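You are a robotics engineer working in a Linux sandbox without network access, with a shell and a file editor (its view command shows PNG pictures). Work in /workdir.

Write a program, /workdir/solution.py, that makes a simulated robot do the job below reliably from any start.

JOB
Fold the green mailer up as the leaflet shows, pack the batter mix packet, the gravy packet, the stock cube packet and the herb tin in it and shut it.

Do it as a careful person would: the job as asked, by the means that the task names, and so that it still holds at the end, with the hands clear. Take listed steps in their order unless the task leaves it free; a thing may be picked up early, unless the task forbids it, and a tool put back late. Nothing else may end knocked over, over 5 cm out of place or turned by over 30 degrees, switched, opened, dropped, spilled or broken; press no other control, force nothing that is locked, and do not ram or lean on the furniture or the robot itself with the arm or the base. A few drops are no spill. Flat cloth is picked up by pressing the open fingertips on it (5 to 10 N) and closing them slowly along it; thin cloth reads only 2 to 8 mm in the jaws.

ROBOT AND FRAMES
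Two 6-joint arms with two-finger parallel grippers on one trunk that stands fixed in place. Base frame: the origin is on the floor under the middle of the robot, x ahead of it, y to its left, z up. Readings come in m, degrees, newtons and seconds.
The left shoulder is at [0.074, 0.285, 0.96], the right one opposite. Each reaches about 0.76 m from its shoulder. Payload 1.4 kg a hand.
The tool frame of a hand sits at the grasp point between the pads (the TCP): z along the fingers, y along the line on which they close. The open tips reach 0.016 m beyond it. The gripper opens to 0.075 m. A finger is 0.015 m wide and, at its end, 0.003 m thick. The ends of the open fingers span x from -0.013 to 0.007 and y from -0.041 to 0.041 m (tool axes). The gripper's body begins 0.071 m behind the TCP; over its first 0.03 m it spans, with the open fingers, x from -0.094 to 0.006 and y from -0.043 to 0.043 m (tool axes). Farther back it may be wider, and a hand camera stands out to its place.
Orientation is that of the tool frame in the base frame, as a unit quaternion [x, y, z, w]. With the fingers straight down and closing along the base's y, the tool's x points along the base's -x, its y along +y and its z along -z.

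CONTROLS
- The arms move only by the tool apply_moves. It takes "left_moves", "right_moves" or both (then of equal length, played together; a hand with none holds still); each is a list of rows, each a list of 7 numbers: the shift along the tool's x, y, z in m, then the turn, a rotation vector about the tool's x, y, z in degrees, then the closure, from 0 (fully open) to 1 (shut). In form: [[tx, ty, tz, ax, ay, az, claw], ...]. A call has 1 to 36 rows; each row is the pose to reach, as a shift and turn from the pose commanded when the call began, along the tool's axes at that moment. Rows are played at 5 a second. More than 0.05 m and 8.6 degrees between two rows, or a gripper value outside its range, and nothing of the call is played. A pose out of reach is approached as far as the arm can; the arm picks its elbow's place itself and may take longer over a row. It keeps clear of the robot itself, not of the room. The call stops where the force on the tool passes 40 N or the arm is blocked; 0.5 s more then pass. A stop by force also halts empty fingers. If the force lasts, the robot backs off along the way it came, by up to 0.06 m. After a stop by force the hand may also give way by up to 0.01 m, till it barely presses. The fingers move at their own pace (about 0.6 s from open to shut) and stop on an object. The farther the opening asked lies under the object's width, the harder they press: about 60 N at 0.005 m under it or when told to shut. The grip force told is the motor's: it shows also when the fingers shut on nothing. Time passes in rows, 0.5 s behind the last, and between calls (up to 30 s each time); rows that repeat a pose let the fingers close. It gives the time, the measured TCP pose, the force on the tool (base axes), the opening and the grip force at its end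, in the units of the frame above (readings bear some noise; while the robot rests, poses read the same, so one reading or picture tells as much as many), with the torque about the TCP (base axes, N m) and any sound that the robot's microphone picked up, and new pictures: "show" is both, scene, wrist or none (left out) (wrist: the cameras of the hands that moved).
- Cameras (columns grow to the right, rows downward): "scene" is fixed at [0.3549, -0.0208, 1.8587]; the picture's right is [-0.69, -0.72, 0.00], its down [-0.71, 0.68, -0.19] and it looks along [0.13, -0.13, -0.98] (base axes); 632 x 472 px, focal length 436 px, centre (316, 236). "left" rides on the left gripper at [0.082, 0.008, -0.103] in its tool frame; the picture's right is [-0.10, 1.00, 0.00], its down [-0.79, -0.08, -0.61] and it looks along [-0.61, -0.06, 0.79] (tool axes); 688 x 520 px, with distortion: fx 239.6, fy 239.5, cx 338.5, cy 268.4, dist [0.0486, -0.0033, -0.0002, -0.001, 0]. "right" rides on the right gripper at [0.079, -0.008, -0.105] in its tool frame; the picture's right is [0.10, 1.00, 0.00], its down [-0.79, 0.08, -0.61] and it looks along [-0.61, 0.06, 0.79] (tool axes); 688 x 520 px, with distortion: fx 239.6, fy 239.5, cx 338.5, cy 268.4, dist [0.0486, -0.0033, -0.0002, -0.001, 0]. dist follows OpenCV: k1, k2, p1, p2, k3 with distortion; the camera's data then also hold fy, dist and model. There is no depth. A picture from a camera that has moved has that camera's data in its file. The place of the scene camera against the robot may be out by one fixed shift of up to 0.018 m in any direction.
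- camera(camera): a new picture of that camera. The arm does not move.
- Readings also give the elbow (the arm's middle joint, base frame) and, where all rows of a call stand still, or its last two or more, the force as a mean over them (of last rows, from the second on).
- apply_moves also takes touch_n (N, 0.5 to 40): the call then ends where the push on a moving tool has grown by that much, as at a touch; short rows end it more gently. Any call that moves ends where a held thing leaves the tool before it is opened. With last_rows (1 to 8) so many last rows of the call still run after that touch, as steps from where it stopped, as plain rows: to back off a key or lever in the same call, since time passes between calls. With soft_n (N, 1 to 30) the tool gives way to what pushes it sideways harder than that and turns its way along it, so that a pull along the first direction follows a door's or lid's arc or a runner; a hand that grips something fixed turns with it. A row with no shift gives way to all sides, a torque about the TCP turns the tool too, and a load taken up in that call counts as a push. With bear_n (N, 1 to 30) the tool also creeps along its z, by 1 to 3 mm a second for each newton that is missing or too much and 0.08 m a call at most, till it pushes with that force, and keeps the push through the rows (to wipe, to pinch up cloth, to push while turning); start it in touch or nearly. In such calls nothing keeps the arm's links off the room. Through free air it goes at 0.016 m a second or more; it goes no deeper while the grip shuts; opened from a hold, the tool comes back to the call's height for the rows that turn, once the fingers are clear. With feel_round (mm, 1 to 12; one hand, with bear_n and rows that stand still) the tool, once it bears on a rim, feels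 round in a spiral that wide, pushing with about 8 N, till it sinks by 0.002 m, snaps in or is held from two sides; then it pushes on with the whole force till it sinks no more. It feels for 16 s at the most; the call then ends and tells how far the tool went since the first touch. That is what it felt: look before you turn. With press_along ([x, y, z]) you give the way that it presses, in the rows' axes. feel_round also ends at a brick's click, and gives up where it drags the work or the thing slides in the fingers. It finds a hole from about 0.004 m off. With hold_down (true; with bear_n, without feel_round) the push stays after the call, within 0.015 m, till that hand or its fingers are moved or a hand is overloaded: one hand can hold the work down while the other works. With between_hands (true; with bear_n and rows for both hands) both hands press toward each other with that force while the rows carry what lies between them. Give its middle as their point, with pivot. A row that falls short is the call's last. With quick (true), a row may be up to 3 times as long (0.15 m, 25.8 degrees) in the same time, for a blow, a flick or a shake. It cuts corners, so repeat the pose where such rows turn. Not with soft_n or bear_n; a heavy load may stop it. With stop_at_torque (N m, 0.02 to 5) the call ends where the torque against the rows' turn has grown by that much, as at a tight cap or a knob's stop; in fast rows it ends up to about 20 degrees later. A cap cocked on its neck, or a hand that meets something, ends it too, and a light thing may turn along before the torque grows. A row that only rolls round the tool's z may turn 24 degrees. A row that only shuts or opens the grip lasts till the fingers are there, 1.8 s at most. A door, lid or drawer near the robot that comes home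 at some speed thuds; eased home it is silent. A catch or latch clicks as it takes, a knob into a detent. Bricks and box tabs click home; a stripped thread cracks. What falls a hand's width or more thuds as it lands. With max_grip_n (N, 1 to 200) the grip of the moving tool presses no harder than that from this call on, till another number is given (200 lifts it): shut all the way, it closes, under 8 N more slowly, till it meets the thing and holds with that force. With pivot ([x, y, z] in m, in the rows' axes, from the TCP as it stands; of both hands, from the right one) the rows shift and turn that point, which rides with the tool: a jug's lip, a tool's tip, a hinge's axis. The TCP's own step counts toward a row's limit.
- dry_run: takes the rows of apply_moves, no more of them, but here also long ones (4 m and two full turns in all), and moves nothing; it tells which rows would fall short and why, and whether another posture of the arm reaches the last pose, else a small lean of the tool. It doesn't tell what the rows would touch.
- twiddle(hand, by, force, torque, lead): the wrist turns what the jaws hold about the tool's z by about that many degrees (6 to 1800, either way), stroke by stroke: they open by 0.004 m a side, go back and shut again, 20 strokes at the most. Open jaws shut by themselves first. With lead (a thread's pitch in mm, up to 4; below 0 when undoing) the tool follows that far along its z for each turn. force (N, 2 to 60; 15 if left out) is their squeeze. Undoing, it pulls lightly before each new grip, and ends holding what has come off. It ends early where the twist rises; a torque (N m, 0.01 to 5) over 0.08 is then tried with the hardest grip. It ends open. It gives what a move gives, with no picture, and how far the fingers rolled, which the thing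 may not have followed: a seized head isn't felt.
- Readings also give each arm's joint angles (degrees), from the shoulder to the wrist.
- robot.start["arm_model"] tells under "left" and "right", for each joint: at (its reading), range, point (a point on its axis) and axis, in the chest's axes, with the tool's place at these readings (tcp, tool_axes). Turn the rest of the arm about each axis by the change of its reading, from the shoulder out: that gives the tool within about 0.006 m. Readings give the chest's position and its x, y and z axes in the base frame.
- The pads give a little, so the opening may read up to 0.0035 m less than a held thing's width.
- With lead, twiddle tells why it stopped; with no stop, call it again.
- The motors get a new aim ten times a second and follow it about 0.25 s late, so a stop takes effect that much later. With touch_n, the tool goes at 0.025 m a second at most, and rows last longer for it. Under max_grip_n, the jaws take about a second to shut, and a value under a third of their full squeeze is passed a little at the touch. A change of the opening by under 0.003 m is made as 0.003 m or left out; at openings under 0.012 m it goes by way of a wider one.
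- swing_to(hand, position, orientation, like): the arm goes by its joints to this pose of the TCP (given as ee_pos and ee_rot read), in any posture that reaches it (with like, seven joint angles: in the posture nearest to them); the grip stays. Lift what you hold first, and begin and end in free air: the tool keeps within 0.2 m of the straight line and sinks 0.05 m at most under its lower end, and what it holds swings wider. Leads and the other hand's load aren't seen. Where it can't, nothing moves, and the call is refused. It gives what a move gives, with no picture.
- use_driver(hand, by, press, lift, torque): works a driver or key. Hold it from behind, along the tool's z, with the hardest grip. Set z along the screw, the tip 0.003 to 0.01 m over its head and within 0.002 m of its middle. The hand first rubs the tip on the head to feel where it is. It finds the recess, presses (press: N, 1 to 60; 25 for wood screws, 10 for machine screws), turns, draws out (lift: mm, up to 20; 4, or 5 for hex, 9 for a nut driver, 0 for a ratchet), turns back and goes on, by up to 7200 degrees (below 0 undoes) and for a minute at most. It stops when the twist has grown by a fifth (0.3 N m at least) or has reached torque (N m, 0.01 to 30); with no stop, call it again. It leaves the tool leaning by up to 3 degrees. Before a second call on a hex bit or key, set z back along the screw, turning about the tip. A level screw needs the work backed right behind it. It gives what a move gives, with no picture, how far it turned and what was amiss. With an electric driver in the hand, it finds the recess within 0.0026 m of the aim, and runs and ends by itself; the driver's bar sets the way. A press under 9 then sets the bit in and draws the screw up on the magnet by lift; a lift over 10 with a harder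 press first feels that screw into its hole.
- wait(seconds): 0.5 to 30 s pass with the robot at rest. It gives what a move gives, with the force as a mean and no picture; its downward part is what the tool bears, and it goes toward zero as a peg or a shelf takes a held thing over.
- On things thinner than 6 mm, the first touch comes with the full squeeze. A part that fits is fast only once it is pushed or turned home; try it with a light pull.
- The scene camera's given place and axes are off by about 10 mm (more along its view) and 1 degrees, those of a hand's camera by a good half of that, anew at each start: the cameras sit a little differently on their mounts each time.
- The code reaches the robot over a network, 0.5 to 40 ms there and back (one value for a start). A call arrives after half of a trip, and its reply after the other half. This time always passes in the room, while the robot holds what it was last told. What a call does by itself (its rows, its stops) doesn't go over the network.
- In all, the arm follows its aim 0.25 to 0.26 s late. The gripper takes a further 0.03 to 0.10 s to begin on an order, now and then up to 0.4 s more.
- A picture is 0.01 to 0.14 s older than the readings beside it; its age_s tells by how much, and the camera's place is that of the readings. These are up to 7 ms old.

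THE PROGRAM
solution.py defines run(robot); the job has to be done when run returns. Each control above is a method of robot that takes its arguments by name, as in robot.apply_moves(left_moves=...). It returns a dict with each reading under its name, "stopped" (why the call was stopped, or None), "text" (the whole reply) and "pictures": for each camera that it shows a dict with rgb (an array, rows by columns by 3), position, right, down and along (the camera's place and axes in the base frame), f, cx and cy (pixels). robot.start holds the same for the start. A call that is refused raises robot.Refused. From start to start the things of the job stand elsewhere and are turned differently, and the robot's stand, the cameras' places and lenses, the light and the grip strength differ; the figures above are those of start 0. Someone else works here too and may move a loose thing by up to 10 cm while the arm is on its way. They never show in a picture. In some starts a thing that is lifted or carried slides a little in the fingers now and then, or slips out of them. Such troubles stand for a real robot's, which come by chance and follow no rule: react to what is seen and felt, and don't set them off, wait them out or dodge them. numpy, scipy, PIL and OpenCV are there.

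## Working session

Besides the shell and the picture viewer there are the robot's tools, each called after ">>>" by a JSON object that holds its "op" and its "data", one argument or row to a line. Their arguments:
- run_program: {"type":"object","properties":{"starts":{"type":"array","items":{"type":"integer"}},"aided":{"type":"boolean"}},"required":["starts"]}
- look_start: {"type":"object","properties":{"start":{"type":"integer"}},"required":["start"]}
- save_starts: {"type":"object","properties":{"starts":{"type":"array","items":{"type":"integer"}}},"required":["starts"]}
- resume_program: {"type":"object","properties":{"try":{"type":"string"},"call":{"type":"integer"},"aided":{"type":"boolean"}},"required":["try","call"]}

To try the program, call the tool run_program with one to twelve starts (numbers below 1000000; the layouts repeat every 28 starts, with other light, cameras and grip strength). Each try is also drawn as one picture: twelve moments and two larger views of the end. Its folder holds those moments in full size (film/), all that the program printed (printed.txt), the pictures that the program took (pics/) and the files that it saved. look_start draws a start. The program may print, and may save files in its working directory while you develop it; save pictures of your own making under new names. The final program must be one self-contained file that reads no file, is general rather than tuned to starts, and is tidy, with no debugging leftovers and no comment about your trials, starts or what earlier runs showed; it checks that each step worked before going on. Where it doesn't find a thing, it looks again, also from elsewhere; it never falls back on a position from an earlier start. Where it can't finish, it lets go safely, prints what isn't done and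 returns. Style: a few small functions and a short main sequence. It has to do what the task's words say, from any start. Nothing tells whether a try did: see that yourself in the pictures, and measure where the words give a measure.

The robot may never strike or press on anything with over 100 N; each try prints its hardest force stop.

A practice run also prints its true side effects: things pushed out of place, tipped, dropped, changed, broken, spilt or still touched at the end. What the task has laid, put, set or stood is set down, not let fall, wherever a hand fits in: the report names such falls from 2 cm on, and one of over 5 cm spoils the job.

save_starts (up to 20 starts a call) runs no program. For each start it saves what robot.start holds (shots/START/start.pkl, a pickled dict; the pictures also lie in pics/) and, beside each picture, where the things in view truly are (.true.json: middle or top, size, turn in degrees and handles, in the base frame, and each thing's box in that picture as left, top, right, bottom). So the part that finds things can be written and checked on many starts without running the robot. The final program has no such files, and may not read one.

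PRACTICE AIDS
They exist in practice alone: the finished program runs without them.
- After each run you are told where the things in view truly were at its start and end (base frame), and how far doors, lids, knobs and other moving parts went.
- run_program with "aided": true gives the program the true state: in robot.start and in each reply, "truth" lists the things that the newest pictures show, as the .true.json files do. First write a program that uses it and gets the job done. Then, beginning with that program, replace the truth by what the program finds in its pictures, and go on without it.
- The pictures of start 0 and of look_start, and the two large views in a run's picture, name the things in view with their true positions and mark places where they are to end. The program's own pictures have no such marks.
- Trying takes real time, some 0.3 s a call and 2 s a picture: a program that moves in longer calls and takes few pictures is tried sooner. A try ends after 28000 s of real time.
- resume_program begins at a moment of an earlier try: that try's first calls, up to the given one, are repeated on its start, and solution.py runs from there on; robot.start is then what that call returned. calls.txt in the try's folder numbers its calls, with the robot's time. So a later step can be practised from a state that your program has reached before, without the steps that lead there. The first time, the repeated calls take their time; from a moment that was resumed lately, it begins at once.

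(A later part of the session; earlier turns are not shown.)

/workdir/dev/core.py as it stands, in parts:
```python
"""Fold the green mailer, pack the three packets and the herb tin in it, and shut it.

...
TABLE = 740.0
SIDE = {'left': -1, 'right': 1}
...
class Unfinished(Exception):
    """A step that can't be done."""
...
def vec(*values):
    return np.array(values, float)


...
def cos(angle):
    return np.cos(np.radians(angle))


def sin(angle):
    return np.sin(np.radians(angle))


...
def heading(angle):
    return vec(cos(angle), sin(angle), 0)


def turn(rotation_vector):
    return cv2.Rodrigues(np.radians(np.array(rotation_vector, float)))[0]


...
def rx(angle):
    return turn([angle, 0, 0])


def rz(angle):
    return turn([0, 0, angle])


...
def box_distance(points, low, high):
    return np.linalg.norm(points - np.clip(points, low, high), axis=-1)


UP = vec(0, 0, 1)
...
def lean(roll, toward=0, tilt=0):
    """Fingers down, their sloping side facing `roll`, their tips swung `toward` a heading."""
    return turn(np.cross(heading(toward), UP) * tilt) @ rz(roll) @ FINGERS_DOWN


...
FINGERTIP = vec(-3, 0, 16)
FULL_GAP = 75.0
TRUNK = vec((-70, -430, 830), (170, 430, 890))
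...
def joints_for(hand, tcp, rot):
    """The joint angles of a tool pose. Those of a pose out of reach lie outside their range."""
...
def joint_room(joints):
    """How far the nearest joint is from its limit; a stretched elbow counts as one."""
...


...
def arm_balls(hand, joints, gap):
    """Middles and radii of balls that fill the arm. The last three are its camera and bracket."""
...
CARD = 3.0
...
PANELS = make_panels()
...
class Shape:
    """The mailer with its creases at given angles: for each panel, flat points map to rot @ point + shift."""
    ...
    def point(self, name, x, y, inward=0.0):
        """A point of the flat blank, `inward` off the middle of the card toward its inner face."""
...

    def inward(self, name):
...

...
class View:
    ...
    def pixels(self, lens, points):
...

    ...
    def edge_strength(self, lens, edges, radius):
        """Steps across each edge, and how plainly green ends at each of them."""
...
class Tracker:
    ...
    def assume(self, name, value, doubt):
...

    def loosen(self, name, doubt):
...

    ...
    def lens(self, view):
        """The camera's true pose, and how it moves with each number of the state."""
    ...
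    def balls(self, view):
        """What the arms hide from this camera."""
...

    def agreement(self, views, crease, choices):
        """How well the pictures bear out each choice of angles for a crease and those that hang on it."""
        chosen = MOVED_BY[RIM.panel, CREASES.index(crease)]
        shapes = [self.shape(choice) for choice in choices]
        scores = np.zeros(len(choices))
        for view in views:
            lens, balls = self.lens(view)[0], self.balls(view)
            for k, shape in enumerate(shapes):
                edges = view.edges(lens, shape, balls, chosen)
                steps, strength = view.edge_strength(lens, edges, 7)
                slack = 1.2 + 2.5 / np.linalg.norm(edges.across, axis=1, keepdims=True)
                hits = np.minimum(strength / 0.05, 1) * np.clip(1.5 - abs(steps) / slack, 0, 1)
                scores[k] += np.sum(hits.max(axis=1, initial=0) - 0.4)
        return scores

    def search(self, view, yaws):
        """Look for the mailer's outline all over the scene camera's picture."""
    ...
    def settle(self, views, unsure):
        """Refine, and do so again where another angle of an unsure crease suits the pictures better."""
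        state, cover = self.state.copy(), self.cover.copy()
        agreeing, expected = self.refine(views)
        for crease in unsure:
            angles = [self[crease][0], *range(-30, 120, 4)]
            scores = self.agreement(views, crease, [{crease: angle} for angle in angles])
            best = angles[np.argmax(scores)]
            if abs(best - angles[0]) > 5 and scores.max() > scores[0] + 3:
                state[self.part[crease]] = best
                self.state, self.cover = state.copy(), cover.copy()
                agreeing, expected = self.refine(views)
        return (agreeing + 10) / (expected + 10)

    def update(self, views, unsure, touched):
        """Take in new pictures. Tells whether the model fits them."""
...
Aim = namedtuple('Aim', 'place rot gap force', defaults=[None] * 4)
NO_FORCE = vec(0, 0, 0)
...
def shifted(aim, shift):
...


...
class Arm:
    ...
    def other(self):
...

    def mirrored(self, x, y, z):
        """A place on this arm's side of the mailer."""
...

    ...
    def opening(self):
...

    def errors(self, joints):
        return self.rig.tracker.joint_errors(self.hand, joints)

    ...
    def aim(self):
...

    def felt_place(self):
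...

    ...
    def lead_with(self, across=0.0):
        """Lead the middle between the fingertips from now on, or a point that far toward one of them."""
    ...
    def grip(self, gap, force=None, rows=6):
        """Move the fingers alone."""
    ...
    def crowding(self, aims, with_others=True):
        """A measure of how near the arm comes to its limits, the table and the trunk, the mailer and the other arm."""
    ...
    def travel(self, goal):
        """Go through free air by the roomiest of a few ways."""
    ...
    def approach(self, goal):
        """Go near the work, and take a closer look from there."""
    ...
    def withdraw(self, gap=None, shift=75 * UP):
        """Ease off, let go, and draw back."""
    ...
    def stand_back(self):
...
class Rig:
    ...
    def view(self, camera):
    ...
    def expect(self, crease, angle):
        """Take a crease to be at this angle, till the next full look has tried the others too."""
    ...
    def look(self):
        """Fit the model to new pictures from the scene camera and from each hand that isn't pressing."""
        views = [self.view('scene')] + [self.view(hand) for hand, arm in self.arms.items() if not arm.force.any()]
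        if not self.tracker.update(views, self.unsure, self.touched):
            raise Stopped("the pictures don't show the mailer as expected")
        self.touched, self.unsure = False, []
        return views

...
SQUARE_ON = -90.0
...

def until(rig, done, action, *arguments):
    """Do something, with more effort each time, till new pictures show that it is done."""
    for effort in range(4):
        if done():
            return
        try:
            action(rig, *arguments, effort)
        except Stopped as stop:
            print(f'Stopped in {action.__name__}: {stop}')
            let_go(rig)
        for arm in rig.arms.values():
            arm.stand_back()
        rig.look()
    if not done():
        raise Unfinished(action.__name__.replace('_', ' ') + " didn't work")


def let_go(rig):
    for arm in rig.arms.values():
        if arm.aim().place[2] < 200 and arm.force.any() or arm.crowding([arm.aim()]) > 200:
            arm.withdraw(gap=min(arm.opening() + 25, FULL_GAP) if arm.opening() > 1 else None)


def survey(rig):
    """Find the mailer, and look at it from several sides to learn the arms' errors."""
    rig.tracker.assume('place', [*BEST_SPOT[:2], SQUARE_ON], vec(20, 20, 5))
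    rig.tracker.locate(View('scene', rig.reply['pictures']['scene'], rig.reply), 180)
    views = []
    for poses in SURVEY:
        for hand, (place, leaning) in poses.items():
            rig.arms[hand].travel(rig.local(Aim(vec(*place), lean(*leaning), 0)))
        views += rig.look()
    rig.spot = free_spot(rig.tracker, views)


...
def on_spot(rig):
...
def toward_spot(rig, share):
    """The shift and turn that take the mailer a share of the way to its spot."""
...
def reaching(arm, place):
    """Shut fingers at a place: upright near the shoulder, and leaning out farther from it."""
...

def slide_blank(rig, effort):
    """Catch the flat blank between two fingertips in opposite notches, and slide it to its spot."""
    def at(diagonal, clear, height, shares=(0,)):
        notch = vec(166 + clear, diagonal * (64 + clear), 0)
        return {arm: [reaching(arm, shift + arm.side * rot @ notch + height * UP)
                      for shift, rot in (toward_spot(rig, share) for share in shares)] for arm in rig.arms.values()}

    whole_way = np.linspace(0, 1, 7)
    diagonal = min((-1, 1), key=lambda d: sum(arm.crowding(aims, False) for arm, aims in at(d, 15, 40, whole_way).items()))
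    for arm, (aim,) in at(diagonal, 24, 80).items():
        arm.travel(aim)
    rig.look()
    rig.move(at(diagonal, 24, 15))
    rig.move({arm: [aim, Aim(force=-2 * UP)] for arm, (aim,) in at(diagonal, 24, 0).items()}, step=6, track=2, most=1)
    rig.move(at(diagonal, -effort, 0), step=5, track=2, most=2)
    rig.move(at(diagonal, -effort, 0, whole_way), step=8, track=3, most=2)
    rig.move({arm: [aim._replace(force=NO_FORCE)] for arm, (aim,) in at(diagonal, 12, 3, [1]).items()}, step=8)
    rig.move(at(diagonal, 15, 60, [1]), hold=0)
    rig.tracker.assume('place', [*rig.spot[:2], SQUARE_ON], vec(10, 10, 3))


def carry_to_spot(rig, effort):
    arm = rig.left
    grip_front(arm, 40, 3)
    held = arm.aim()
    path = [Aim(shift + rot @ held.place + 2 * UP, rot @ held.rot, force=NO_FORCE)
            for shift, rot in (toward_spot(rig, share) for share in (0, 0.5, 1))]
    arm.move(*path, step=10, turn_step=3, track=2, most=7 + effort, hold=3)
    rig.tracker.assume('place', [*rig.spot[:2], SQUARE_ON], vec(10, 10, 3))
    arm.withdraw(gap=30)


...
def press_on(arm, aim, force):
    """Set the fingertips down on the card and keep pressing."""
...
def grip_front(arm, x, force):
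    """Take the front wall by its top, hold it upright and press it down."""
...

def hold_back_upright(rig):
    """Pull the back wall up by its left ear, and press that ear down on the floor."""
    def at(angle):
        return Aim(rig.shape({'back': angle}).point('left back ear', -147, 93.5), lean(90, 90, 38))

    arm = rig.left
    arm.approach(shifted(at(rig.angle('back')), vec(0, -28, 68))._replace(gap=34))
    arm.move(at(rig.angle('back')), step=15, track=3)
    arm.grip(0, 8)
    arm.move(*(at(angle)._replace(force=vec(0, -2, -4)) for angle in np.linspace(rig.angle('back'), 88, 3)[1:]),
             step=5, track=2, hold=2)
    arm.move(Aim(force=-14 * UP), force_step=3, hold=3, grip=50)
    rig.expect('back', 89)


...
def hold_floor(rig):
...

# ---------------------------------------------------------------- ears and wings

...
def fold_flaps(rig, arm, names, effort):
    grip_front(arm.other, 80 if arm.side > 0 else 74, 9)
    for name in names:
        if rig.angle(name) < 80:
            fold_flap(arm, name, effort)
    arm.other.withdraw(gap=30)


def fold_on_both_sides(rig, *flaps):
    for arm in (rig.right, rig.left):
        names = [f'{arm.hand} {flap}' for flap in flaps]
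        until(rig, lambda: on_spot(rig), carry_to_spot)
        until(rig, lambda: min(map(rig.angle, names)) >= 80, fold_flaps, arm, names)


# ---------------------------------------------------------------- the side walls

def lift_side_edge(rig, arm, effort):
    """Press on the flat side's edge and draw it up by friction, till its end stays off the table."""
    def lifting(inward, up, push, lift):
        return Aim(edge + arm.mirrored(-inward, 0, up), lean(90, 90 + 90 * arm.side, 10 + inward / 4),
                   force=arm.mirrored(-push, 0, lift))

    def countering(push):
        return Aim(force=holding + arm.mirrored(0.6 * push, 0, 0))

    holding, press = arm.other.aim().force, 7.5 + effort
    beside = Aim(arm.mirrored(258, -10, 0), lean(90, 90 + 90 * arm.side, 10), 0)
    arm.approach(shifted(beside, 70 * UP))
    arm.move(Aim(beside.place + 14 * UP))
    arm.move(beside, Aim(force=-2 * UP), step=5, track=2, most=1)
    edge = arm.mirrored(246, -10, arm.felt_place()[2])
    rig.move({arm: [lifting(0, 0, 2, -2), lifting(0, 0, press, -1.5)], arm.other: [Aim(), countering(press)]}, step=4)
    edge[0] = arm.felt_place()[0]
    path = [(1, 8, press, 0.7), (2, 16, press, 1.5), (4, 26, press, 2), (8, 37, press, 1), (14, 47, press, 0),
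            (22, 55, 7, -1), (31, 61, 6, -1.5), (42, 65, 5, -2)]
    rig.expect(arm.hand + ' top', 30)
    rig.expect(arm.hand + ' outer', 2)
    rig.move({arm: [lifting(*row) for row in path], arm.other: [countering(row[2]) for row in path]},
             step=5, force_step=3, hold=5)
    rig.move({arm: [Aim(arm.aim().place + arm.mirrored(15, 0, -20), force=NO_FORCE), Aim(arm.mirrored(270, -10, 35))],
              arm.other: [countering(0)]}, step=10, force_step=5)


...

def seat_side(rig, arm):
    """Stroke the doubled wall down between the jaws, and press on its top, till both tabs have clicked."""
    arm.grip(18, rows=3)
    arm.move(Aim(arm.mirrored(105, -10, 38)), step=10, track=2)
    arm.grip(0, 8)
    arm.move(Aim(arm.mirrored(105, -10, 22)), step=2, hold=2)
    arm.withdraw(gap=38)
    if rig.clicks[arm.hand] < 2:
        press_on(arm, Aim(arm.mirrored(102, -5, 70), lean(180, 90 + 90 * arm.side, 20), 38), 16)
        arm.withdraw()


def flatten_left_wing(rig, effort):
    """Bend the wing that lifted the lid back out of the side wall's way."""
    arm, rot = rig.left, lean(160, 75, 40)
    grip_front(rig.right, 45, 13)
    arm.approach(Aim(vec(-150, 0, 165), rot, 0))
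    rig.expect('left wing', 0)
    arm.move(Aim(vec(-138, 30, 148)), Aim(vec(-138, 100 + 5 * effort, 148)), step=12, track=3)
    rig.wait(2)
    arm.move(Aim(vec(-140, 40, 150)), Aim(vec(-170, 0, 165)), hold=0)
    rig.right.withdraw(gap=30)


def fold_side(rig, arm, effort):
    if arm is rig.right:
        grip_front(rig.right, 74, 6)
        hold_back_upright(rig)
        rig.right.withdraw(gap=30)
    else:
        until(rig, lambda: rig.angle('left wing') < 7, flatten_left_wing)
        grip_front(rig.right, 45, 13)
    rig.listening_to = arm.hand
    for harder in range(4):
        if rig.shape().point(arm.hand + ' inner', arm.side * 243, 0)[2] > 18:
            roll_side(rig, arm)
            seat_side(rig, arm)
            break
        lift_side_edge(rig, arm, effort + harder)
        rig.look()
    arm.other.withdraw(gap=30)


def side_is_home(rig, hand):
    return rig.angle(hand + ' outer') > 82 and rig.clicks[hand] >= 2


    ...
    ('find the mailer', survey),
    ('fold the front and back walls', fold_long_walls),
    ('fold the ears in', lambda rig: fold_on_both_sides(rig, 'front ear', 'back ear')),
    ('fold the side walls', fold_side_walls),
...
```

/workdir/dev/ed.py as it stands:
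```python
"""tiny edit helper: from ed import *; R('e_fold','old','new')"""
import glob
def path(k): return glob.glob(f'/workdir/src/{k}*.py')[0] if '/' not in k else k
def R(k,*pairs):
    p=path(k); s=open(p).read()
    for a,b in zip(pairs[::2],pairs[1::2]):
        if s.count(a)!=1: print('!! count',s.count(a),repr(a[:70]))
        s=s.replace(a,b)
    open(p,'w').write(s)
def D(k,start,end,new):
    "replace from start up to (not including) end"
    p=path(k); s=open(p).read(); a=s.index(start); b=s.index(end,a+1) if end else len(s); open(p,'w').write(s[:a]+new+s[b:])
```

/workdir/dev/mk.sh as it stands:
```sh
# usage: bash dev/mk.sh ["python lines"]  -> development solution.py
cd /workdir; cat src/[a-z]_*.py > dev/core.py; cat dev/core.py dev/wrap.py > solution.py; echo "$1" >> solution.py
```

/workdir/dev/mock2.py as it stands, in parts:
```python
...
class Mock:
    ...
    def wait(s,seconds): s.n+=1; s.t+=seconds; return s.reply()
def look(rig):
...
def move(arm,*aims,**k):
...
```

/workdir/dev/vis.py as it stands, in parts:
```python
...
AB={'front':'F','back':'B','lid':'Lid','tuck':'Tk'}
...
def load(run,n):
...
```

View /workdir/view/a.png

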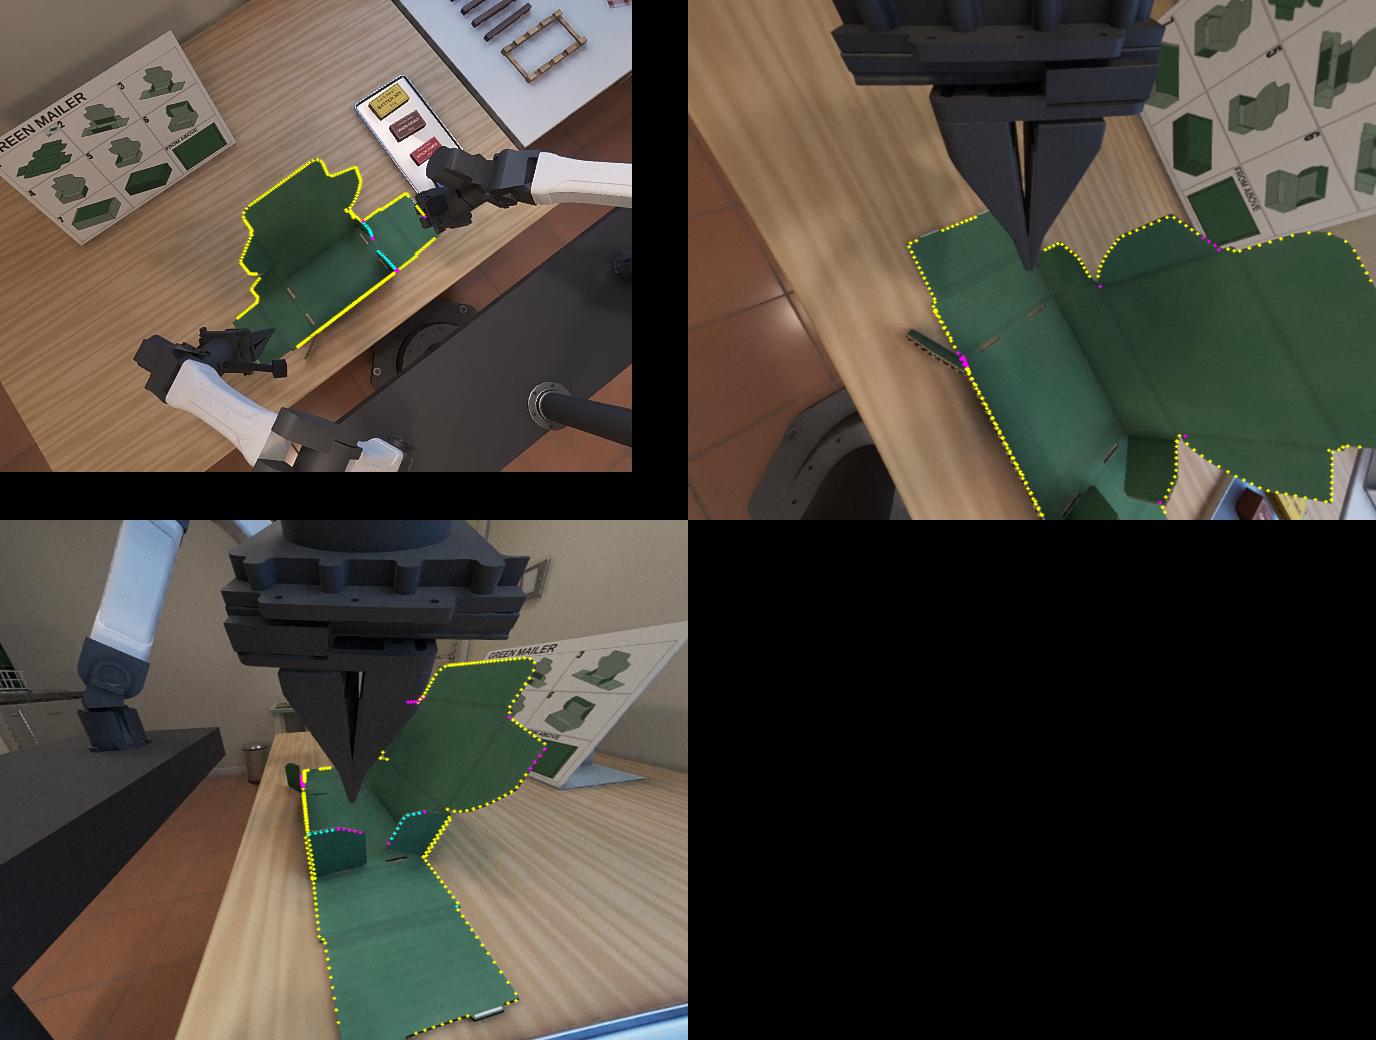

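```bash
cd /workdir; cat > /tmp/a.py <<'E'
import sys; sys.path.insert(0,'/workdir/dev')
from vis import *
def chk(h,P,R,gap,pt,o=(385,180)):
    A=rz(-90); tcp=vec(*o,TABLE)+A@(P-R@pt); q=joints_for(h,tcp,A@R); m,r=arm_balls(h,q,gap)
    return round(joint_room(q)),round((box_distance(m,*TRUNK)-r)[6:].min()),q.round()
for o in((385,180),(360,180),(360,250)):
  for roll in(0,180):
    for X in(-30,0):
      for t in(6,12,20):
        print(o,roll,X,t,chk('left',vec(X,-146,0),lean(roll,90,t),75,FINGERTIP+vec(0,-37.5*cos(roll),0),o)[:2],chk('left',vec(X,-146,60),lean(roll,90,t),75,FINGERTIP+vec(0,-37.5*cos(roll),0),o))
E
python3 /tmp/a.py
```

```text
(385, 180) 0 -30 6 (30, 37) (35, 35, array([ 34.,   4., 140.,  31.,  93., -57.]))
(385, 180) 0 -30 12 (25, 30) (30, 27, array([ 36.,  -1., 145.,  26.,  97., -54.]))
(385, 180) 0 -30 20 (18, 15) (24, 17, array([ 41.,  -6., 151.,  19., 103., -51.]))
(385, 180) 0 0 6 (35, 37) (39, 35, array([ 39.,   8., 136.,  31.,  94., -51.]))
(385, 180) 0 0 12 (30, 30) (34, 27, array([ 42.,   4., 141.,  27.,  98., -48.]))
(385, 180) 0 0 20 (24, 15) (28, 17, array([ 47.,  -1., 147.,  20., 104., -45.]))
(385, 180) 180 -30 6 (14, 37) (14, 35, array([ 14.,  -3., 148.,  30.,  91., 104.]))
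(385, 180) 180 -30 12 (13, 30) (13, 27, array([ 15., -10., 153.,  25.,  93., 105.]))
(385, 180) 180 -30 20 (8, 15) (11, 17, array([ 18., -18., 160.,  19.,  96., 107.]))
(385, 180) 180 0 6 (6, 37) (6, 35, array([ 22.,  -1., 146.,  30.,  92., 112.]))
(385, 180) 180 0 12 (5, 30) (5, 27, array([ 24.,  -7., 151.,  25.,  95., 113.]))
(385, 180) 180 0 20 (2, 15) (2, 17, array([ 27., -14., 158.,  19.,  99., 116.]))
(360, 180) 0 -30 6 (25, 14) (30, 10, array([ 37.,  -0., 145.,  31.,  94., -53.]))
(360, 180) 0 -30 12 (21, 5) (26, 2, array([ 41.,  -5., 149.,  27.,  98., -50.]))
(360, 180) 0 -30 20 (15, -10) (20, -8, array([ 46., -10., 155.,  22., 104., -46.]))
(360, 180) 0 0 6 (30, 14) (35, 10, array([ 43.,   4., 140.,  31.,  94., -47.]))
(360, 180) 0 0 12 (26, 5) (31, 2, array([ 47.,   0., 144.,  27.,  99., -44.]))
(360, 180) 0 0 20 (20, -10) (25, -8, array([ 52.,  -4., 150.,  22., 106., -40.]))
(360, 180) 180 -30 6 (12, 14) (12, 10, array([ 16.,  -9., 153.,  31.,  92., 106.]))
(360, 180) 180 -30 12 (11, 5) (11, 2, array([ 18., -16., 158.,  27.,  94., 107.]))
(360, 180) 180 -30 20 (3, -10) (8, -8, array([ 21., -26., 164.,  23.,  97., 110.]))
(360, 180) 180 0 6 (3, 14) (3, 10, array([ 25.,  -6., 151.,  30.,  92., 115.]))
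(360, 180) 180 0 12 (1, 5) (1, 2, array([ 27., -13., 155.,  27.,  95., 117.]))
(360, 180) 180 0 20 (-2, -10) (-2, -8, array([ 32., -21., 162.,  22., 100., 120.]))
(360, 250) 0 -30 6 (17, 14) (23, 10, array([ 20.,  -8., 152.,  30.,  92., -71.]))
(360, 250) 0 -30 12 (12, 5) (18, 2, array([ 22., -15., 157.,  27.,  94., -69.]))
(360, 250) 0 -30 20 (4, -10) (12, -8, array([ 26., -24., 163.,  23.,  99., -66.]))
(360, 250) 0 0 6 (20, 14) (26, 10, array([ 28.,  -5., 149.,  30.,  93., -62.]))
(360, 250) 0 0 12 (15, 5) (21, 2, array([ 31., -11., 154.,  26.,  96., -60.]))
(360, 250) 0 0 20 (8, -10) (15, -8, array([ 36., -18., 160.,  22., 101., -56.]))
(360, 250) 180 -30 6 (15, 14) (21, 10, array([ -7., -11., 154.,  31.,  89.,  83.]))
(360, 250) 180 -30 12 (9, 5) (16, 2, array([ -8., -18., 159.,  27.,  88.,  82.]))
(360, 250) 180 -30 20 (1, -10) (9, -8, array([ -9., -29., 166.,  24.,  87.,  81.]))
(360, 250) 180 0 6 (15, 14) (21, 10, array([  3., -11., 154.,  31.,  90.,  93.]))
(360, 250) 180 0 12 (9, 5) (16, 2, array([  3., -18., 159.,  27.,  91.,  93.]))
(360, 250) 180 0 20 (1, -10) (9, -8, array([  4., -30., 166.,  24.,  91.,  94.]))
```

```bash
cd /workdir; cat > /tmp/a.py <<'E'
import sys; sys.path.insert(0,'/workdir/dev')
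from vis import *
for s in range(28):
    tr=json.load(open(glob.glob(f'/workdir/shots/{s}/pics/*scene*.true.json')[0]))
    tr=tr if isinstance(tr,list) else tr.get('things',tr)
    if s==0: print([ {k:v for k,v in t.items()} for t in tr if 'tray' in t['name'] or 'gravy' in t['name']])
    out=f'{s:2d}'
    for t in tr:
        n=t['name']
        if 'tray' in n: out+=f" tray({t['centre'][0]*1000:.0f} {t['centre'][1]*1000:.0f} {t['yaw']:.0f})"
    for t in tr:
        n=t['name']
        if 'packet' in n or 'herb tin' in n:
            c=vec(*t['centre'])*1000; yaw=t['yaw']; best=None
            for cross in (0,5,-5,10,-10,15,-15,20,-20,25,-25,30,-30,40,-40):
                for tilt in sorted(range(-50,51,5),key=abs):
                    for r in (yaw,yaw+180):
                        R=turn(heading(r)*cross)@lean(r,r,tilt); q=joints_for('right',c-vec(0,0,4)-R@FINGERTIP,R)
                        if joint_room(q)>6 and best is None: best=(tilt,cross)
            out+=f" {n[0]}({c[0]:.0f} {c[1]:.0f} {yaw:.0f})"+(f"{best}".replace(' ','') if best!=(0,0) else '')
    print(out)
E
python3 /tmp/a.py
```

```text
[{'name': 'gravy packet', 'centre': [0.502, -0.343, 0.754], 'size': [0.075, 0.042, 0.021], 'yaw': -138.0, 'tilt': 0, 'foot_top_z': [0.744, 0.765], 'box': [348, 181, 378, 201]}]
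 0 b(554 -396 -133) g(502 -343 -138) s(450 -290 -134) h(399 -238 -139)
 1 b(386 -205 83) g(459 -218 78) s(532 -231 82) h(605 -245 77)(-10,0)
 2 b(578 -393 -154)(10,0) g(548 -325 -159) s(519 -257 -155) h(490 -189 -160)
 3 b(499 -105 -40) g(448 -158 -46) s(397 -212 -41) h(347 -266 -47)
 4 b(422 -267 45) g(471 -322 40) s(520 -377 44) h(570 -432 39)(10,0)
 5 tray(453 -263 -21) b(492 -162 -18) g(465 -231 -23) s(438 -300 -19) h(412 -369 -24)
 6 tray(363 -265 39) b(295 -181 42) g(341 -239 37) s(388 -296 41) h(434 -354 36)
 7 b(659 -172 -89)(0,20) g(585 -170 -94)(-5,0) s(511 -167 -90) h(437 -164 -95)
 8 b(465 -249 54) g(522 -295 49) s(580 -342 53)(10,0) h(637 -388 48)(35,0)
 9 tray(327 -219 98) b(220 -234 101) g(293 -224 96) s(366 -213 100) h(440 -202 95)
10 b(471 -130 115) g(539 -101 110) s(608 -73 114)(5,15) h(676 -45 109)(0,40)
11 b(468 -428 -157) g(443 -359 -162) s(418 -289 -158) h(393 -219 -163)
12 b(398 -112 111) g(468 -89 106) s(539 -66 110)(0,5) h(609 -43 105)(0,20)
13 b(509 -339 94) g(583 -337 89) s(657 -336 93)(15,15) h(731 -334 88)(0,40)
14 b(460 -140 11) g(471 -213 6) s(481 -287 10) h(491 -360 5)
15 tray(339 -238 51) b(256 -169 54) g(313 -216 49) s(370 -263 53) h(428 -310 48)
16 b(404 -259 94) g(478 -258 89) s(552 -256 93) h(626 -255 88)(0,10)
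17 b(600 -206 -87)(0,5) g(526 -206 -92) s(452 -206 -88) h(378 -206 -93)
18 b(574 -131 -86)(-10,0) g(500 -132 -91) s(426 -133 -87) h(352 -133 -92)
19 tray(371 -243 87) b(263 -238 90) g(337 -242 85) s(411 -245 89) h(485 -249 84)
20 tray(236 -229 -5) b(244 -121 -1) g(239 -195 -7) s(233 -269 -2) h(227 -343 -8)
21 tray(469 -331 -36) b(533 -244 -33) g(489 -304 -38) s(445 -363 -34) h(401 -423 -39)
22 b(523 -160 16) g(540 -232 11) s(558 -304 15)(5,0) h(575 -376 10)(10,0)
23 b(577 -483 -173)(15,0) g(572 -409 -179)(10,0) s(568 -335 -174)(5,0) h(563 -261 -180)(5,0)
24 b(427 -160 16) g(443 -232 11) s(460 -305 15) h(477 -377 10)
25 b(385 -156 80) g(457 -172 75) s(529 -188 79) h(602 -204 74)(-5,0)
26 tray(441 -314 -76) b(546 -287 -73) g(474 -305 -78) s(402 -323 -74) h(331 -342 -79)
27 tray(287 -286 -20) b(325 -185 -17) g(299 -254 -22) s(274 -324 -18) h(248 -393 -23)
```

```bash
cd /workdir/dev; cp -r ../src ../src_091; cat > /tmp/e.py <<'E'
from ed import *
R('c','''            lens, balls = self.lens(view)[0], self.balls(view)
            for k, shape in enumerate(shapes):
                edges = view.edges(lens, shape, balls, chosen)
                steps, strength = view.edge_strength(lens, edges, 7)
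                slack = 1.2 + 2.5 / np.linalg.norm(edges.across, axis=1, keepdims=True)
                hits = np.minimum(strength / 0.05, 1) * np.clip(1.5 - abs(steps) / slack, 0, 1)
                scores[k] += np.sum(hits.max(axis=1, initial=0) - 0.4)
''','''            lens, balls = self.lens(view)[0], self.balls(view)
            others = np.concatenate([view.edges(lens, shape, balls, ~chosen).points for shape in shapes[::len(shapes) // 3]])
            for k, shape in enumerate(shapes):
                edges = view.edges(lens, shape, balls, chosen)
                steps, strength = view.edge_strength(lens, edges, 7)
                slack = 1.2 + 2.5 / np.linalg.norm(edges.across, axis=1, keepdims=True)
                hits = np.minimum(strength / 0.05, 1) * np.clip(1.5 - abs(steps) / slack, 0, 1)
                its_own = np.all(cdist(view.pixels(lens, edges.points), view.pixels(lens, others)) > 1.5 * slack, axis=1)
                scores[k] += np.sum(hits.max(axis=1, initial=0)[its_own] - 0.4)
''',
'''def agreement(self, views, crease, choices):
        """How well the pictures bear out each choice of angles for a crease and those that hang on it."""''',
'''def agreement(self, views, crease, angles):
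        """How well the pictures bear out each angle of a crease, by edges that no other panel explains."""''',
'''        shapes = [self.shape(choice) for choice in choices]
        scores = np.zeros(len(choices))
''','''        shapes = [self.shape({crease: angle}) for angle in angles]
        scores = np.zeros(len(angles))
''','range(-30, 120, 4)','range(-50, 120, 4)','[{crease: angle} for angle in angles])','angles)')
R('d','''    def errors(self, joints):''','''    def is_pressing(self):
        return self.force.any()

    def errors(self, joints):''','if not arm.force.any()]','if not arm.is_pressing()]')
D('e','def until(','def survey(','''def until(rig, done, action, *arguments):
    """Do something, with more effort each time, till new pictures show that it is done.

    A hand that the action leaves pressing goes on holding the mailer.
    """
    for effort in range(4):
        if done():
            return
        try:
            action(rig, *arguments, effort)
        except Stopped as stop:
            print(f'Stopped in {action.__name__}: {stop}')
            let_go(rig)
        look_it_over(rig)
    if not done():
        raise Unfinished(action.__name__.replace('_', ' ') + " didn't work")


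def look_it_over(rig):
    for arm in rig.arms.values():
        if not arm.is_pressing():
            arm.stand_back()
    rig.look()


def let_go(rig):
    for arm in rig.arms.values():
        if arm.is_pressing() or arm.crowding([arm.aim()]) > 200:
            arm.withdraw(gap=min(arm.opening() + 27, FULL_GAP) if arm.opening() > 1 else None)


''')
D('e','def slide_blank(','def carry_to_spot','''def touch_down(rig, aims):
    """Lower the fingertips onto the table. Gives the heights at which the arms feel it."""
    rig.move({arm: [shifted(aim, 14 * UP)] for arm, aim in aims.items()})
    rig.move({arm: [aim, Aim(force=-1.5 * UP)] for arm, aim in aims.items()}, step=5, track=2, most=1)
    return {arm: arm.felt_place()[2] for arm in aims}


def slide_blank(rig, effort):
    """Catch the flat blank between two fingertips in opposite notches, and slide it to its spot."""
    def at(arm, diagonal, clear, height, share=0):
        shift, rot = toward_spot(rig, share)
        return reaching(arm, shift + arm.side * rot @ vec(166 + clear, diagonal * (64 + clear), 0) + height * UP)

    arms, whole_way = rig.arms.values(), np.linspace(0, 1, 7)
    diagonal = min((-1, 1), key=lambda d: sum(arm.crowding([at(arm, d, 15, 40, share) for share in whole_way], False)
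                                              for arm in arms))
    for arm in arms:
        arm.travel(at(arm, diagonal, 20, 80))
    rig.look()
    table = touch_down(rig, {arm: at(arm, diagonal, 20, 0) for arm in arms})
    rig.move({arm: [at(arm, diagonal, -effort, table[arm])._replace(force=-0.7 * UP)] for arm in arms}, step=5, hold=0)
    rig.move({arm: [at(arm, diagonal, -effort, table[arm], share) for share in whole_way] for arm in arms},
             step=8, track=3, most=2)
    rig.move({arm: [at(arm, diagonal, 12, 4, 1)._replace(force=NO_FORCE)] for arm in arms}, step=8)
    rig.move({arm: [at(arm, diagonal, 15, 60, 1)] for arm in arms}, hold=0)
    rig.tracker.assume('place', [*rig.spot[:2], SQUARE_ON], vec(10, 10, 3))


''')
D('e','def hold_back_upright(','# ---------------------------------------------------------------- ears','''def hold_floor(rig, place, rot):
    if not rig.right.is_pressing():
        press_on(rig.right, Aim(vec(*place, CARD), rot, 0), 19)


def lift_edge(arm, crease, edge, push, top):
    """Press on a flat panel's edge and draw it up by friction, while the other hand holds against that."""
    def lifting(angle):
        return Aim(edge + reach * (sin(angle) * UP - (1 - cos(angle)) * out),
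                   force=push * (np.interp(angle, [0, 22, 66], [0, 0.27, -0.27]) * UP
                                 - np.interp(angle, [42, 66], [1, 0.67]) * out))

    def with_counter(aims):
        return {arm: aims, arm.other: [Aim(force=holding - 0.6 * (aim.force @ out) * out) for aim in aims]}

    rig, panel, holding = arm.rig, PANELS[crease], arm.other.aim().force
    out, rot = heading(panel.outward), lean((panel.outward + 90) % 180, panel.outward + 180, 8)
    reach = (edge - vec(*panel.hinge, 0)) @ out
    arm.lead_with(np.sign(rot[:, 1] @ out) * FULL_GAP / 2)
    arm.approach(Aim(edge + 11 * out + 70 * UP, rot, FULL_GAP))
    edge = edge + touch_down(rig, {arm: Aim(edge + 11 * out)})[arm] * UP
    rig.move(with_counter([Aim(edge, force=-2 * out - 1.5 * UP), Aim(force=-push * out - 1.5 * UP)]), step=4)
    edge += (arm.felt_place() - edge) @ out * out
    rig.expect(crease, top / 2 - 3)
    rig.move(with_counter([*map(lifting, np.linspace(6, top, 8))]), step=5, force_step=3, hold=5)
    rig.move(with_counter([Aim(lifting(top).place + 15 * out - 20 * UP, force=NO_FORCE),
                           Aim(edge + 18 * out + 35 * UP, force=NO_FORCE)]), step=10, force_step=5, hold=0)
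    arm.move(Aim(edge + 10 * out + 80 * UP), hold=0)


# ---------------------------------------------------------------- the front and back walls

def hold_floor_for_front(rig):
    hold_floor(rig, (40, 30), lean(100, 170, 40))


def lift_front_edge(rig, effort):
    hold_floor_for_front(rig)
    lift_edge(rig.left, 'front', vec(-30, -131, 0), 12 + 1.5 * effort, 55)


def raise_front(rig, effort):
    """Get a finger under the lifted edge and push the wall far past upright, as it springs back."""
    def at(angle, clear=0.0):
        rot = lean(0, 45, np.interp(angle, [45, 135], [6, 25]))
        if angle > 85:
            return Aim(vec(-30, -66.5 - 54 * cos(angle - 2), 1.5 + 54 * sin(angle - 2)), rot, FULL_GAP, NO_FORCE)
        edge = vec(-30, -67.5 - clear - 65 * cos(angle), 1.5 + 65 * sin(angle))
        return Aim(edge + 12 * rot[:, 2], rot, FULL_GAP, NO_FORCE)

    def pushing(angle):
        way = angle + np.interp(angle, [15, 70], [45, 0])
        return at(angle)._replace(force=np.interp(angle, [30, 60, 100, 150], [8, 4, 3, 6]) * vec(0, sin(way), cos(way)))

    until(rig, lambda: rig.angle('front') > 16, lift_front_edge)
    arm = rig.left
    hold_floor_for_front(rig)
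    arm.lead_with(-FULL_GAP / 2)
    arm.approach(shifted(at(rig.angle('front'), 10), 55 * UP))
    start = min(rig.angle('front'), 85)
    arm.move(at(start, 10), step=12, track=3)
    arm.move(at(start)._replace(force=vec(0, 6, 0)), step=5)
    rig.expect('front', 89)
    for hand in SIDE:
        rig.expect(hand + ' front ear', -28)
    arm.move(*map(pushing, np.linspace(start + 5, 151 + 2 * effort, 16)), step=10, track=2, most=5, hold=3)
    rig.wait(3)
    arm.move(*map(at, (130, 100, 85, 70)), Aim(at(70, 5).place + 50 * UP), step=15, force_step=4, hold=0)
    rig.right.withdraw()


def pinch_up_wing(rig, effort):
    """Stand one finger behind the flat left wing's crease, and prise its edge up with the other."""
    def tipped(angle):
        return turn([0, angle, 0]) @ lean(90, 90, 20)

    arm, press, squeeze = rig.left, 16 + 3 * effort, 11 + 2 * effort
    arm.lead_with(FULL_GAP / 2)
    arm.approach(Aim(vec(-161, 208, 60), tipped(-2), FULL_GAP))
    touch_down(rig, {arm: Aim(vec(-161, 208, 0))})
    arm.lead_with(-20)
    arm.move(Aim(force=-press * UP), force_step=4)
    arm.grip(0, squeeze)
    arm.lead_with(-arm.opening() / 2)
    arm.move(Aim(force=vec(0.35 * squeeze, 0, -press)), Aim(rot=tipped(48)), turn_step=2.5)
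    rig.expect('left wing', 20)
    arm.grip(FULL_GAP, rows=3)
    start = arm.aim().place
    arm.move(Aim(force=NO_FORCE), Aim(start + vec(-10, 0, 30), tipped(22)), Aim(start + 70 * UP, tipped(0)),
             force_step=5, hold=0)


def hold_floor_for_back(rig):
    hold_floor(rig, (85, -25), lean(200, 178, 28))


def lift_lid(rig, effort):
    """Slip a finger under the lifted wing and swing the lid up once, so that it stays off the table."""
    def at(angle):
        bearing = np.interp(angle, [10, 50], [40, 15])
        return Aim(vec(-105, 66.5 + 145 * cos(angle), 3 + 145 * sin(angle)), lean(90 + bearing, bearing, 64))

    until(rig, lambda: rig.angle('left wing') > 14, pinch_up_wing)
    arm, rot = rig.left, at(0).rot
    hold_floor_for_back(rig)
    arm.lead_with(-np.sign(rot[2, 1]) * FULL_GAP / 2)
    arm.approach(Aim(vec(-165, 170, 70), rot, FULL_GAP))
    arm.move(Aim(vec(-165, 170, 22)))
    arm.move(Aim(vec(-160, 175, 4)), step=5, track=2, most=2)
    arm.move(Aim(vec(-108, 212, 4)), step=8, track=3, most=2)
    rig.expect('back', 25)
    arm.move(*map(at, range(6, 67 + 6 * effort, 6)), step=16, track=3)
    rig.wait(3)
    arm.move(at(50), at(35), at(20), Aim(at(20).place + vec(-80, -20, 0)), hold=0)


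def raise_back(rig, effort):
    """Reach under the lid and push it over toward the front wall."""
    def at(angle, x=-78):
        bearing = np.interp(angle, [20, 60, 120], [25, 10, 0])
        return Aim(vec(x, 66.5 + 120 * cos(angle), 3 + 120 * sin(angle)),
                   lean(90 + bearing, bearing, np.interp(angle, [90, 150], [58, 45])), 0)

    def push(start, top, end):
        arm.move(*map(at, np.arange(top, start, -8)[::-1]), step=18, track=3)
        rig.wait(3)
        arm.move(*map(at, np.arange(end, top, 10)[::-1]))

    until(rig, lambda: rig.angle('back') > 16, lift_lid)
    arm, start = rig.left, max(rig.angle('back') - 18, 6)
    hold_floor_for_back(rig)
    arm.approach(shifted(at(start, -180), 35 * UP))
    arm.move(at(start, -175), at(start), step=18, track=3)
    rig.expect('back', 60)
    push(start, 103, 45)
    rig.right.withdraw()
    hold_floor(rig, (160, -25), lean(100, 180, 34))
    push(45, 139, 65)
    arm.move(Aim(at(65).place + vec(-110, 0, 20), lean(115, 25, 50)), hold=0)
    rig.expect('back', 68)
    rig.right.withdraw()


''')
R('e','if rig.angle(name) < 80:','if rig.angle(name) < 78:','names)) >= 80,','names)) >= 78,')
D('e','def lift_side_edge(','def seat_side','''def hold_back_upright(rig, effort):
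    """Pull the back wall up by its left ear, and press that ear down on the floor."""
    def at(angle):
        return Aim(rig.shape({'back': angle}).point('left back ear', -147, 93.5), lean(90, 90, 38))

    arm = rig.left
    let_go(rig)
    arm.approach(shifted(at(rig.angle('back')), vec(0, -28, 68))._replace(gap=34))
    start = min(rig.angle('back'), 75)
    arm.move(at(start), step=15, track=3)
    arm.grip(0, 8)
    arm.move(*(at(angle)._replace(force=vec(0, -1, -7)) for angle in np.linspace(start, 95 + 3 * effort, 3)),
             step=5, force_step=4, track=2, hold=2)
    arm.move(Aim(arm.felt_place()), hold=2, grip=50)
    arm.move(Aim(force=-20 * UP), force_step=4, hold=2)
    rig.expect('back', 89)


def hold_for_side(rig, arm):
    """Hold the mailer with the other hand. Till one side is home, the back wall has to be held upright too."""
    if arm is rig.right:
        until(rig, lambda: rig.left.is_pressing() and rig.angle('back') > 85, hold_back_upright)
    elif not rig.right.is_pressing():
        grip_front(rig.right, 45, 13)


def lift_side_edge(rig, arm, effort):
    hold_for_side(rig, arm)
    lift_edge(arm, arm.hand + ' top', arm.mirrored(243, -10, 0), 7.5 + effort, 60)


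def roll_side(rig, arm):
    """Raise the side from below, and bend the inner wall over the ears between the open jaws."""
    outer, top, inner = (f'{arm.hand} {part}' for part in ('outer', 'top', 'inner'))

    def leaning(tilt, outer_angle=90):
        return rx(np.interp(outer_angle, [30, 75], [0, 28])) @ lean(90, 90 + 90 * arm.side, tilt)

    def raising(angle, reach, force):
        shape = Shape({outer: angle})
        return Aim(shape.point(outer, arm.side * (108 + reach), -12, -4), leaning(42, angle), 0, force * shape.inward(outer))

    def bending(outer_angle, top_angle, inner_angle, reach, tilt, gap, force):
        shape, rot = Shape({outer: outer_angle, top: top_angle, inner: inner_angle}), leaning(tilt, outer_angle)
        place = shape.point(inner, arm.side * (180 + reach), -12, -2) - arm.side * gap / 2 * rot[:, 1]
        return Aim(place, rot, gap, force * shape.inward(inner))

    arm.approach(Aim(arm.mirrored(275, -12, 60), leaning(42, 0), 0))
    arm.move(Aim(arm.mirrored(258, -12, 9)), step=12, track=3, grip=15)
    path = [raising(*row) for row in ((3.5, 125, 0), (5, 92, 0), (12, 84, 2), (21, 70, 4), (29, 64, 4))]
    path += [bending(*row) for row in (
        (30, 38, 8, 42, 40, 0, 2), (45, 42, 9, 42, 33, 0, 2.5), (60, 45, 9, 42, 27, 15, 2.5), (75, 48, 9, 41, 24, 35, 3),
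        (90, 52, 10, 40, 24, 55, 4), (90, 70, 10, 40, 20, 64, 4), (90, 86, 10, 40, 18, 66, 4), (90, 100, 10, 40, 15, 66, 4),
        (90, 100, 25, 42, 12, 63, 3), (90, 96, 42, 44, 8, 58, 3), (90, 90, 60, 44, 5, 46, 3), (90, 86, 78, 42, 1, 32, 3))]
    arm.move(*path, step=10, turn_step=8, track=2, hold=0)


''')
R('e','''    """Stroke the doubled wall down between the jaws, and press on its top, till both tabs have clicked."""
''','''    """Squeeze the doubled wall, stroke it down between the jaws, and press on its top, till both tabs have clicked."""
    for squeeze in (25, 35, 45, 55):
        arm.move(Aim(arm.mirrored(104, -12, 32), lean(90, 90, 28), 0, NO_FORCE), step=4, hold=6, grip=squeeze)
        if arm.opening() < 12:
            break
    for part, angle in ((' outer', 90), (' top', 81), (' inner', 98)):
        rig.tracker.assume(arm.hand + part, angle, 3)
''')
D('e','def flatten_left_wing','def side_is_home','''def flatten_left_wing(rig, effort):
    """Bend the wing that lifted the lid back out of the side wall's way."""
    arm, rot = rig.left, lean(160, 75, 40)
    hold_for_side(rig, arm)
    arm.approach(Aim(vec(-150, 0, 165), rot, 0))
    rig.expect('left wing', 0)
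    arm.move(Aim(vec(-138, 30, 148)), Aim(vec(-138, 100 + 5 * effort, 148)), step=12, track=3)
    rig.wait(2)
    arm.move(Aim(vec(-140, 40, 150)), Aim(vec(-170, 0, 165)), hold=0)


def fold_side(rig, arm, effort):
    if arm is rig.left:
        until(rig, lambda: rig.angle('left wing') < 7, flatten_left_wing)
    until(rig, lambda: rig.shape().point(arm.hand + ' inner', arm.side * 243, 0)[2] > 18, lift_side_edge, arm)
    hold_for_side(rig, arm)
    rig.listening_to = arm.hand
    roll_side(rig, arm)
    if arm.felt_place()[2] < 45:
        seat_side(rig, arm)
    else:
        arm.withdraw(shift=arm.mirrored(50, 0, 75))
    if not rig.clicks[arm.hand]:
        rig.tracker.assume(arm.hand + ' top', 40, 10)
        rig.tracker.assume(arm.hand + ' inner', 20, 10)
    rig.expect(arm.hand + ' outer', 90 if rig.clicks[arm.hand] else 50)


''')
R('e','''        until(rig, lambda: on_spot(rig), carry_to_spot)
        until(rig, lambda: side_is_home(rig, arm.hand), fold_side, arm)
''','''        until(rig, lambda: on_spot(rig), carry_to_spot)
        until(rig, lambda: side_is_home(rig, arm.hand), fold_side, arm)
        let_go(rig)
        look_it_over(rig)
''')
R('g','''    ('fold the front and back walls', fold_long_walls),
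''','''    ('lay it within reach', lambda rig: until(rig, lambda: on_spot(rig), slide_blank)),
    ('fold the front wall', lambda rig: until(rig, lambda: rig.angle('front') > 84, raise_front)),
    ('fold the back wall', lambda rig: until(rig, lambda: rig.angle('back') > 50, raise_back)),
''')
E
python3 /tmp/e.py 2>&1 || PYTHONPATH=. python3 /tmp/e.py; cd ..; bash dev/mk.sh; python3 dev/mock2.py 21; grep -E "IK!|TRUNK|CROWD|EXC|LONG|GAP" /tmp/mock/log.txt | cut -c1-150 | head -30
```

```text
Traceback (most recent call last):
  File "/tmp/e.py", line 1, in <module>
    from ed import *
ModuleNotFoundError: No module named 'ed'
== #457 END t=690 real=6
mock done 457 calls 101 pictures 690 s
   !TRUNK left -1
   !TRUNK left -2
   !TRUNK left -2
   !TRUNK left -1
#418 travel<approach l(26 99 245) e(1 5 -6) F(0 0 0) g64 IK!4
```

```bash
cd /workdir/dev; export PYTHONPATH=/workdir/dev; python3 - <<'E'
from ed import *
R('e','''    hold_for_side(rig, arm)
    lift_edge(''','''    hold_for_side(rig, arm)
    rig.tracker.loosen(arm.hand + ' outer', 8)
    lift_edge(''')
R('e','''    rig.tracker.loosen(arm.hand + ' outer', 8)
    lift_edge(arm, arm.hand + ' top', arm.mirrored(243, -10, 0), 7.5 + effort, 60)
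''','''    lift_edge(arm, arm.hand + ' top', arm.mirrored(243, -10, 0), 7.5 + effort, 60)
    rig.expect(arm.hand + ' outer', 3)
''')
E
cd ..; bash dev/mk.sh; grep -A1 TRUNK /tmp/mock/log.txt | cut -c1-120
cat > dev/relook.py <<'E'
"re-run saved full looks: relook.py RUNGLOB"
from vis import *
for d in sorted(glob.glob('/workdir/runs/'+sys.argv[1])):
    for n in sorted(int(os.path.basename(p)[:-4]) for p in glob.glob(d+'/v/*.pkl')):
        views,T,unsure,touched,A,truth=load(os.path.basename(d),n)
        if not unsure or (len(sys.argv)>2 and not re.search(sys.argv[2],' '.join(unsure))): continue
        t=time.time(); T.update(views,unsure,touched)
        print(d[-11:],n,' '.join(f"{AB[k]}~{T[k][0]:.0f}/{A.get(k,999):.0f}"+('!!' if abs(T[k][0]-A.get(k,999))>8 else '') for k in unsure),f'{time.time()-t:.1f}s')
E
python3 dev/relook.py '091*' ear
```

```text
   !TRUNK left -1
#221 hold_back_upright l(-111 -97 -38) e(-6 -115 -57) F(0 0 0) g0 
--
   !TRUNK left -2
#228 lift_edge r(192 1 -7) e(-51 11 -2) F(-1 0 -1) g75 l(-91 -96 -37) e(14 -114 -56) F(0 0 0) g0 
   !TRUNK left -2
#229 lift_edge r(121 -9 48) e(-36 1 -7) F(-1 0 -1) g75 l(-96 -96 -37) e(9 -115 -56) F(0 0 0) g0 
   !TRUNK left -1
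#230 lift_edge r(210 -5 37) e(-1 5 8) F(-1 0 -1) g75 l(-111 -97 -38) e(-6 -115 -57) F(0 0 0) g0 Traceback (most recent call last):
  File "/workdir/dev/relook.py", line 2, in <module>
    from vis import *
  File "/workdir/dev/vis.py", line 2, in <module>
    from core import *
  File "/workdir/dev/core.py", line 13, in <module>
    import cv2
ModuleNotFoundError: No module named 'cv2'
```

```bash
cd /workdir; python3 dev/relook.py '091*' ear
```

```text
091_start12 235 RFe~80/76 RBe~87/84 0.6s
091_start12 263 RFe~99/93 0.4s
091_start12 291 RFe~99/95 0.4s
091_start12 319 RFe~100/96 0.4s
091_start21 306 RFe~-41/-39 RBe~87/86 0.8s
091_start21 334 RFe~-41/-39 0.7s
091_start21 362 RFe~95/92 0.4s
091_start21 405 LFe~89/89 LBe~86/86 0.6s
/091_start7 359 RFe~86/82 RBe~84/81 0.6s
/091_start7 388 RFe~94/91 0.4s
/091_start7 417 RFe~95/93 0.4s
/091_start7 445 RFe~97/95 0.4s
/091_start9 279 RFe~91/88 RBe~87/84 0.6s
/091_start9 321 LFe~88/90 LBe~85/86 0.6s
```

```bash
cd /workdir; bash dev/mk.sh "VERBOSE=('roll_side',); STOP=r' [23]$'"
```

```text
(no output)
```

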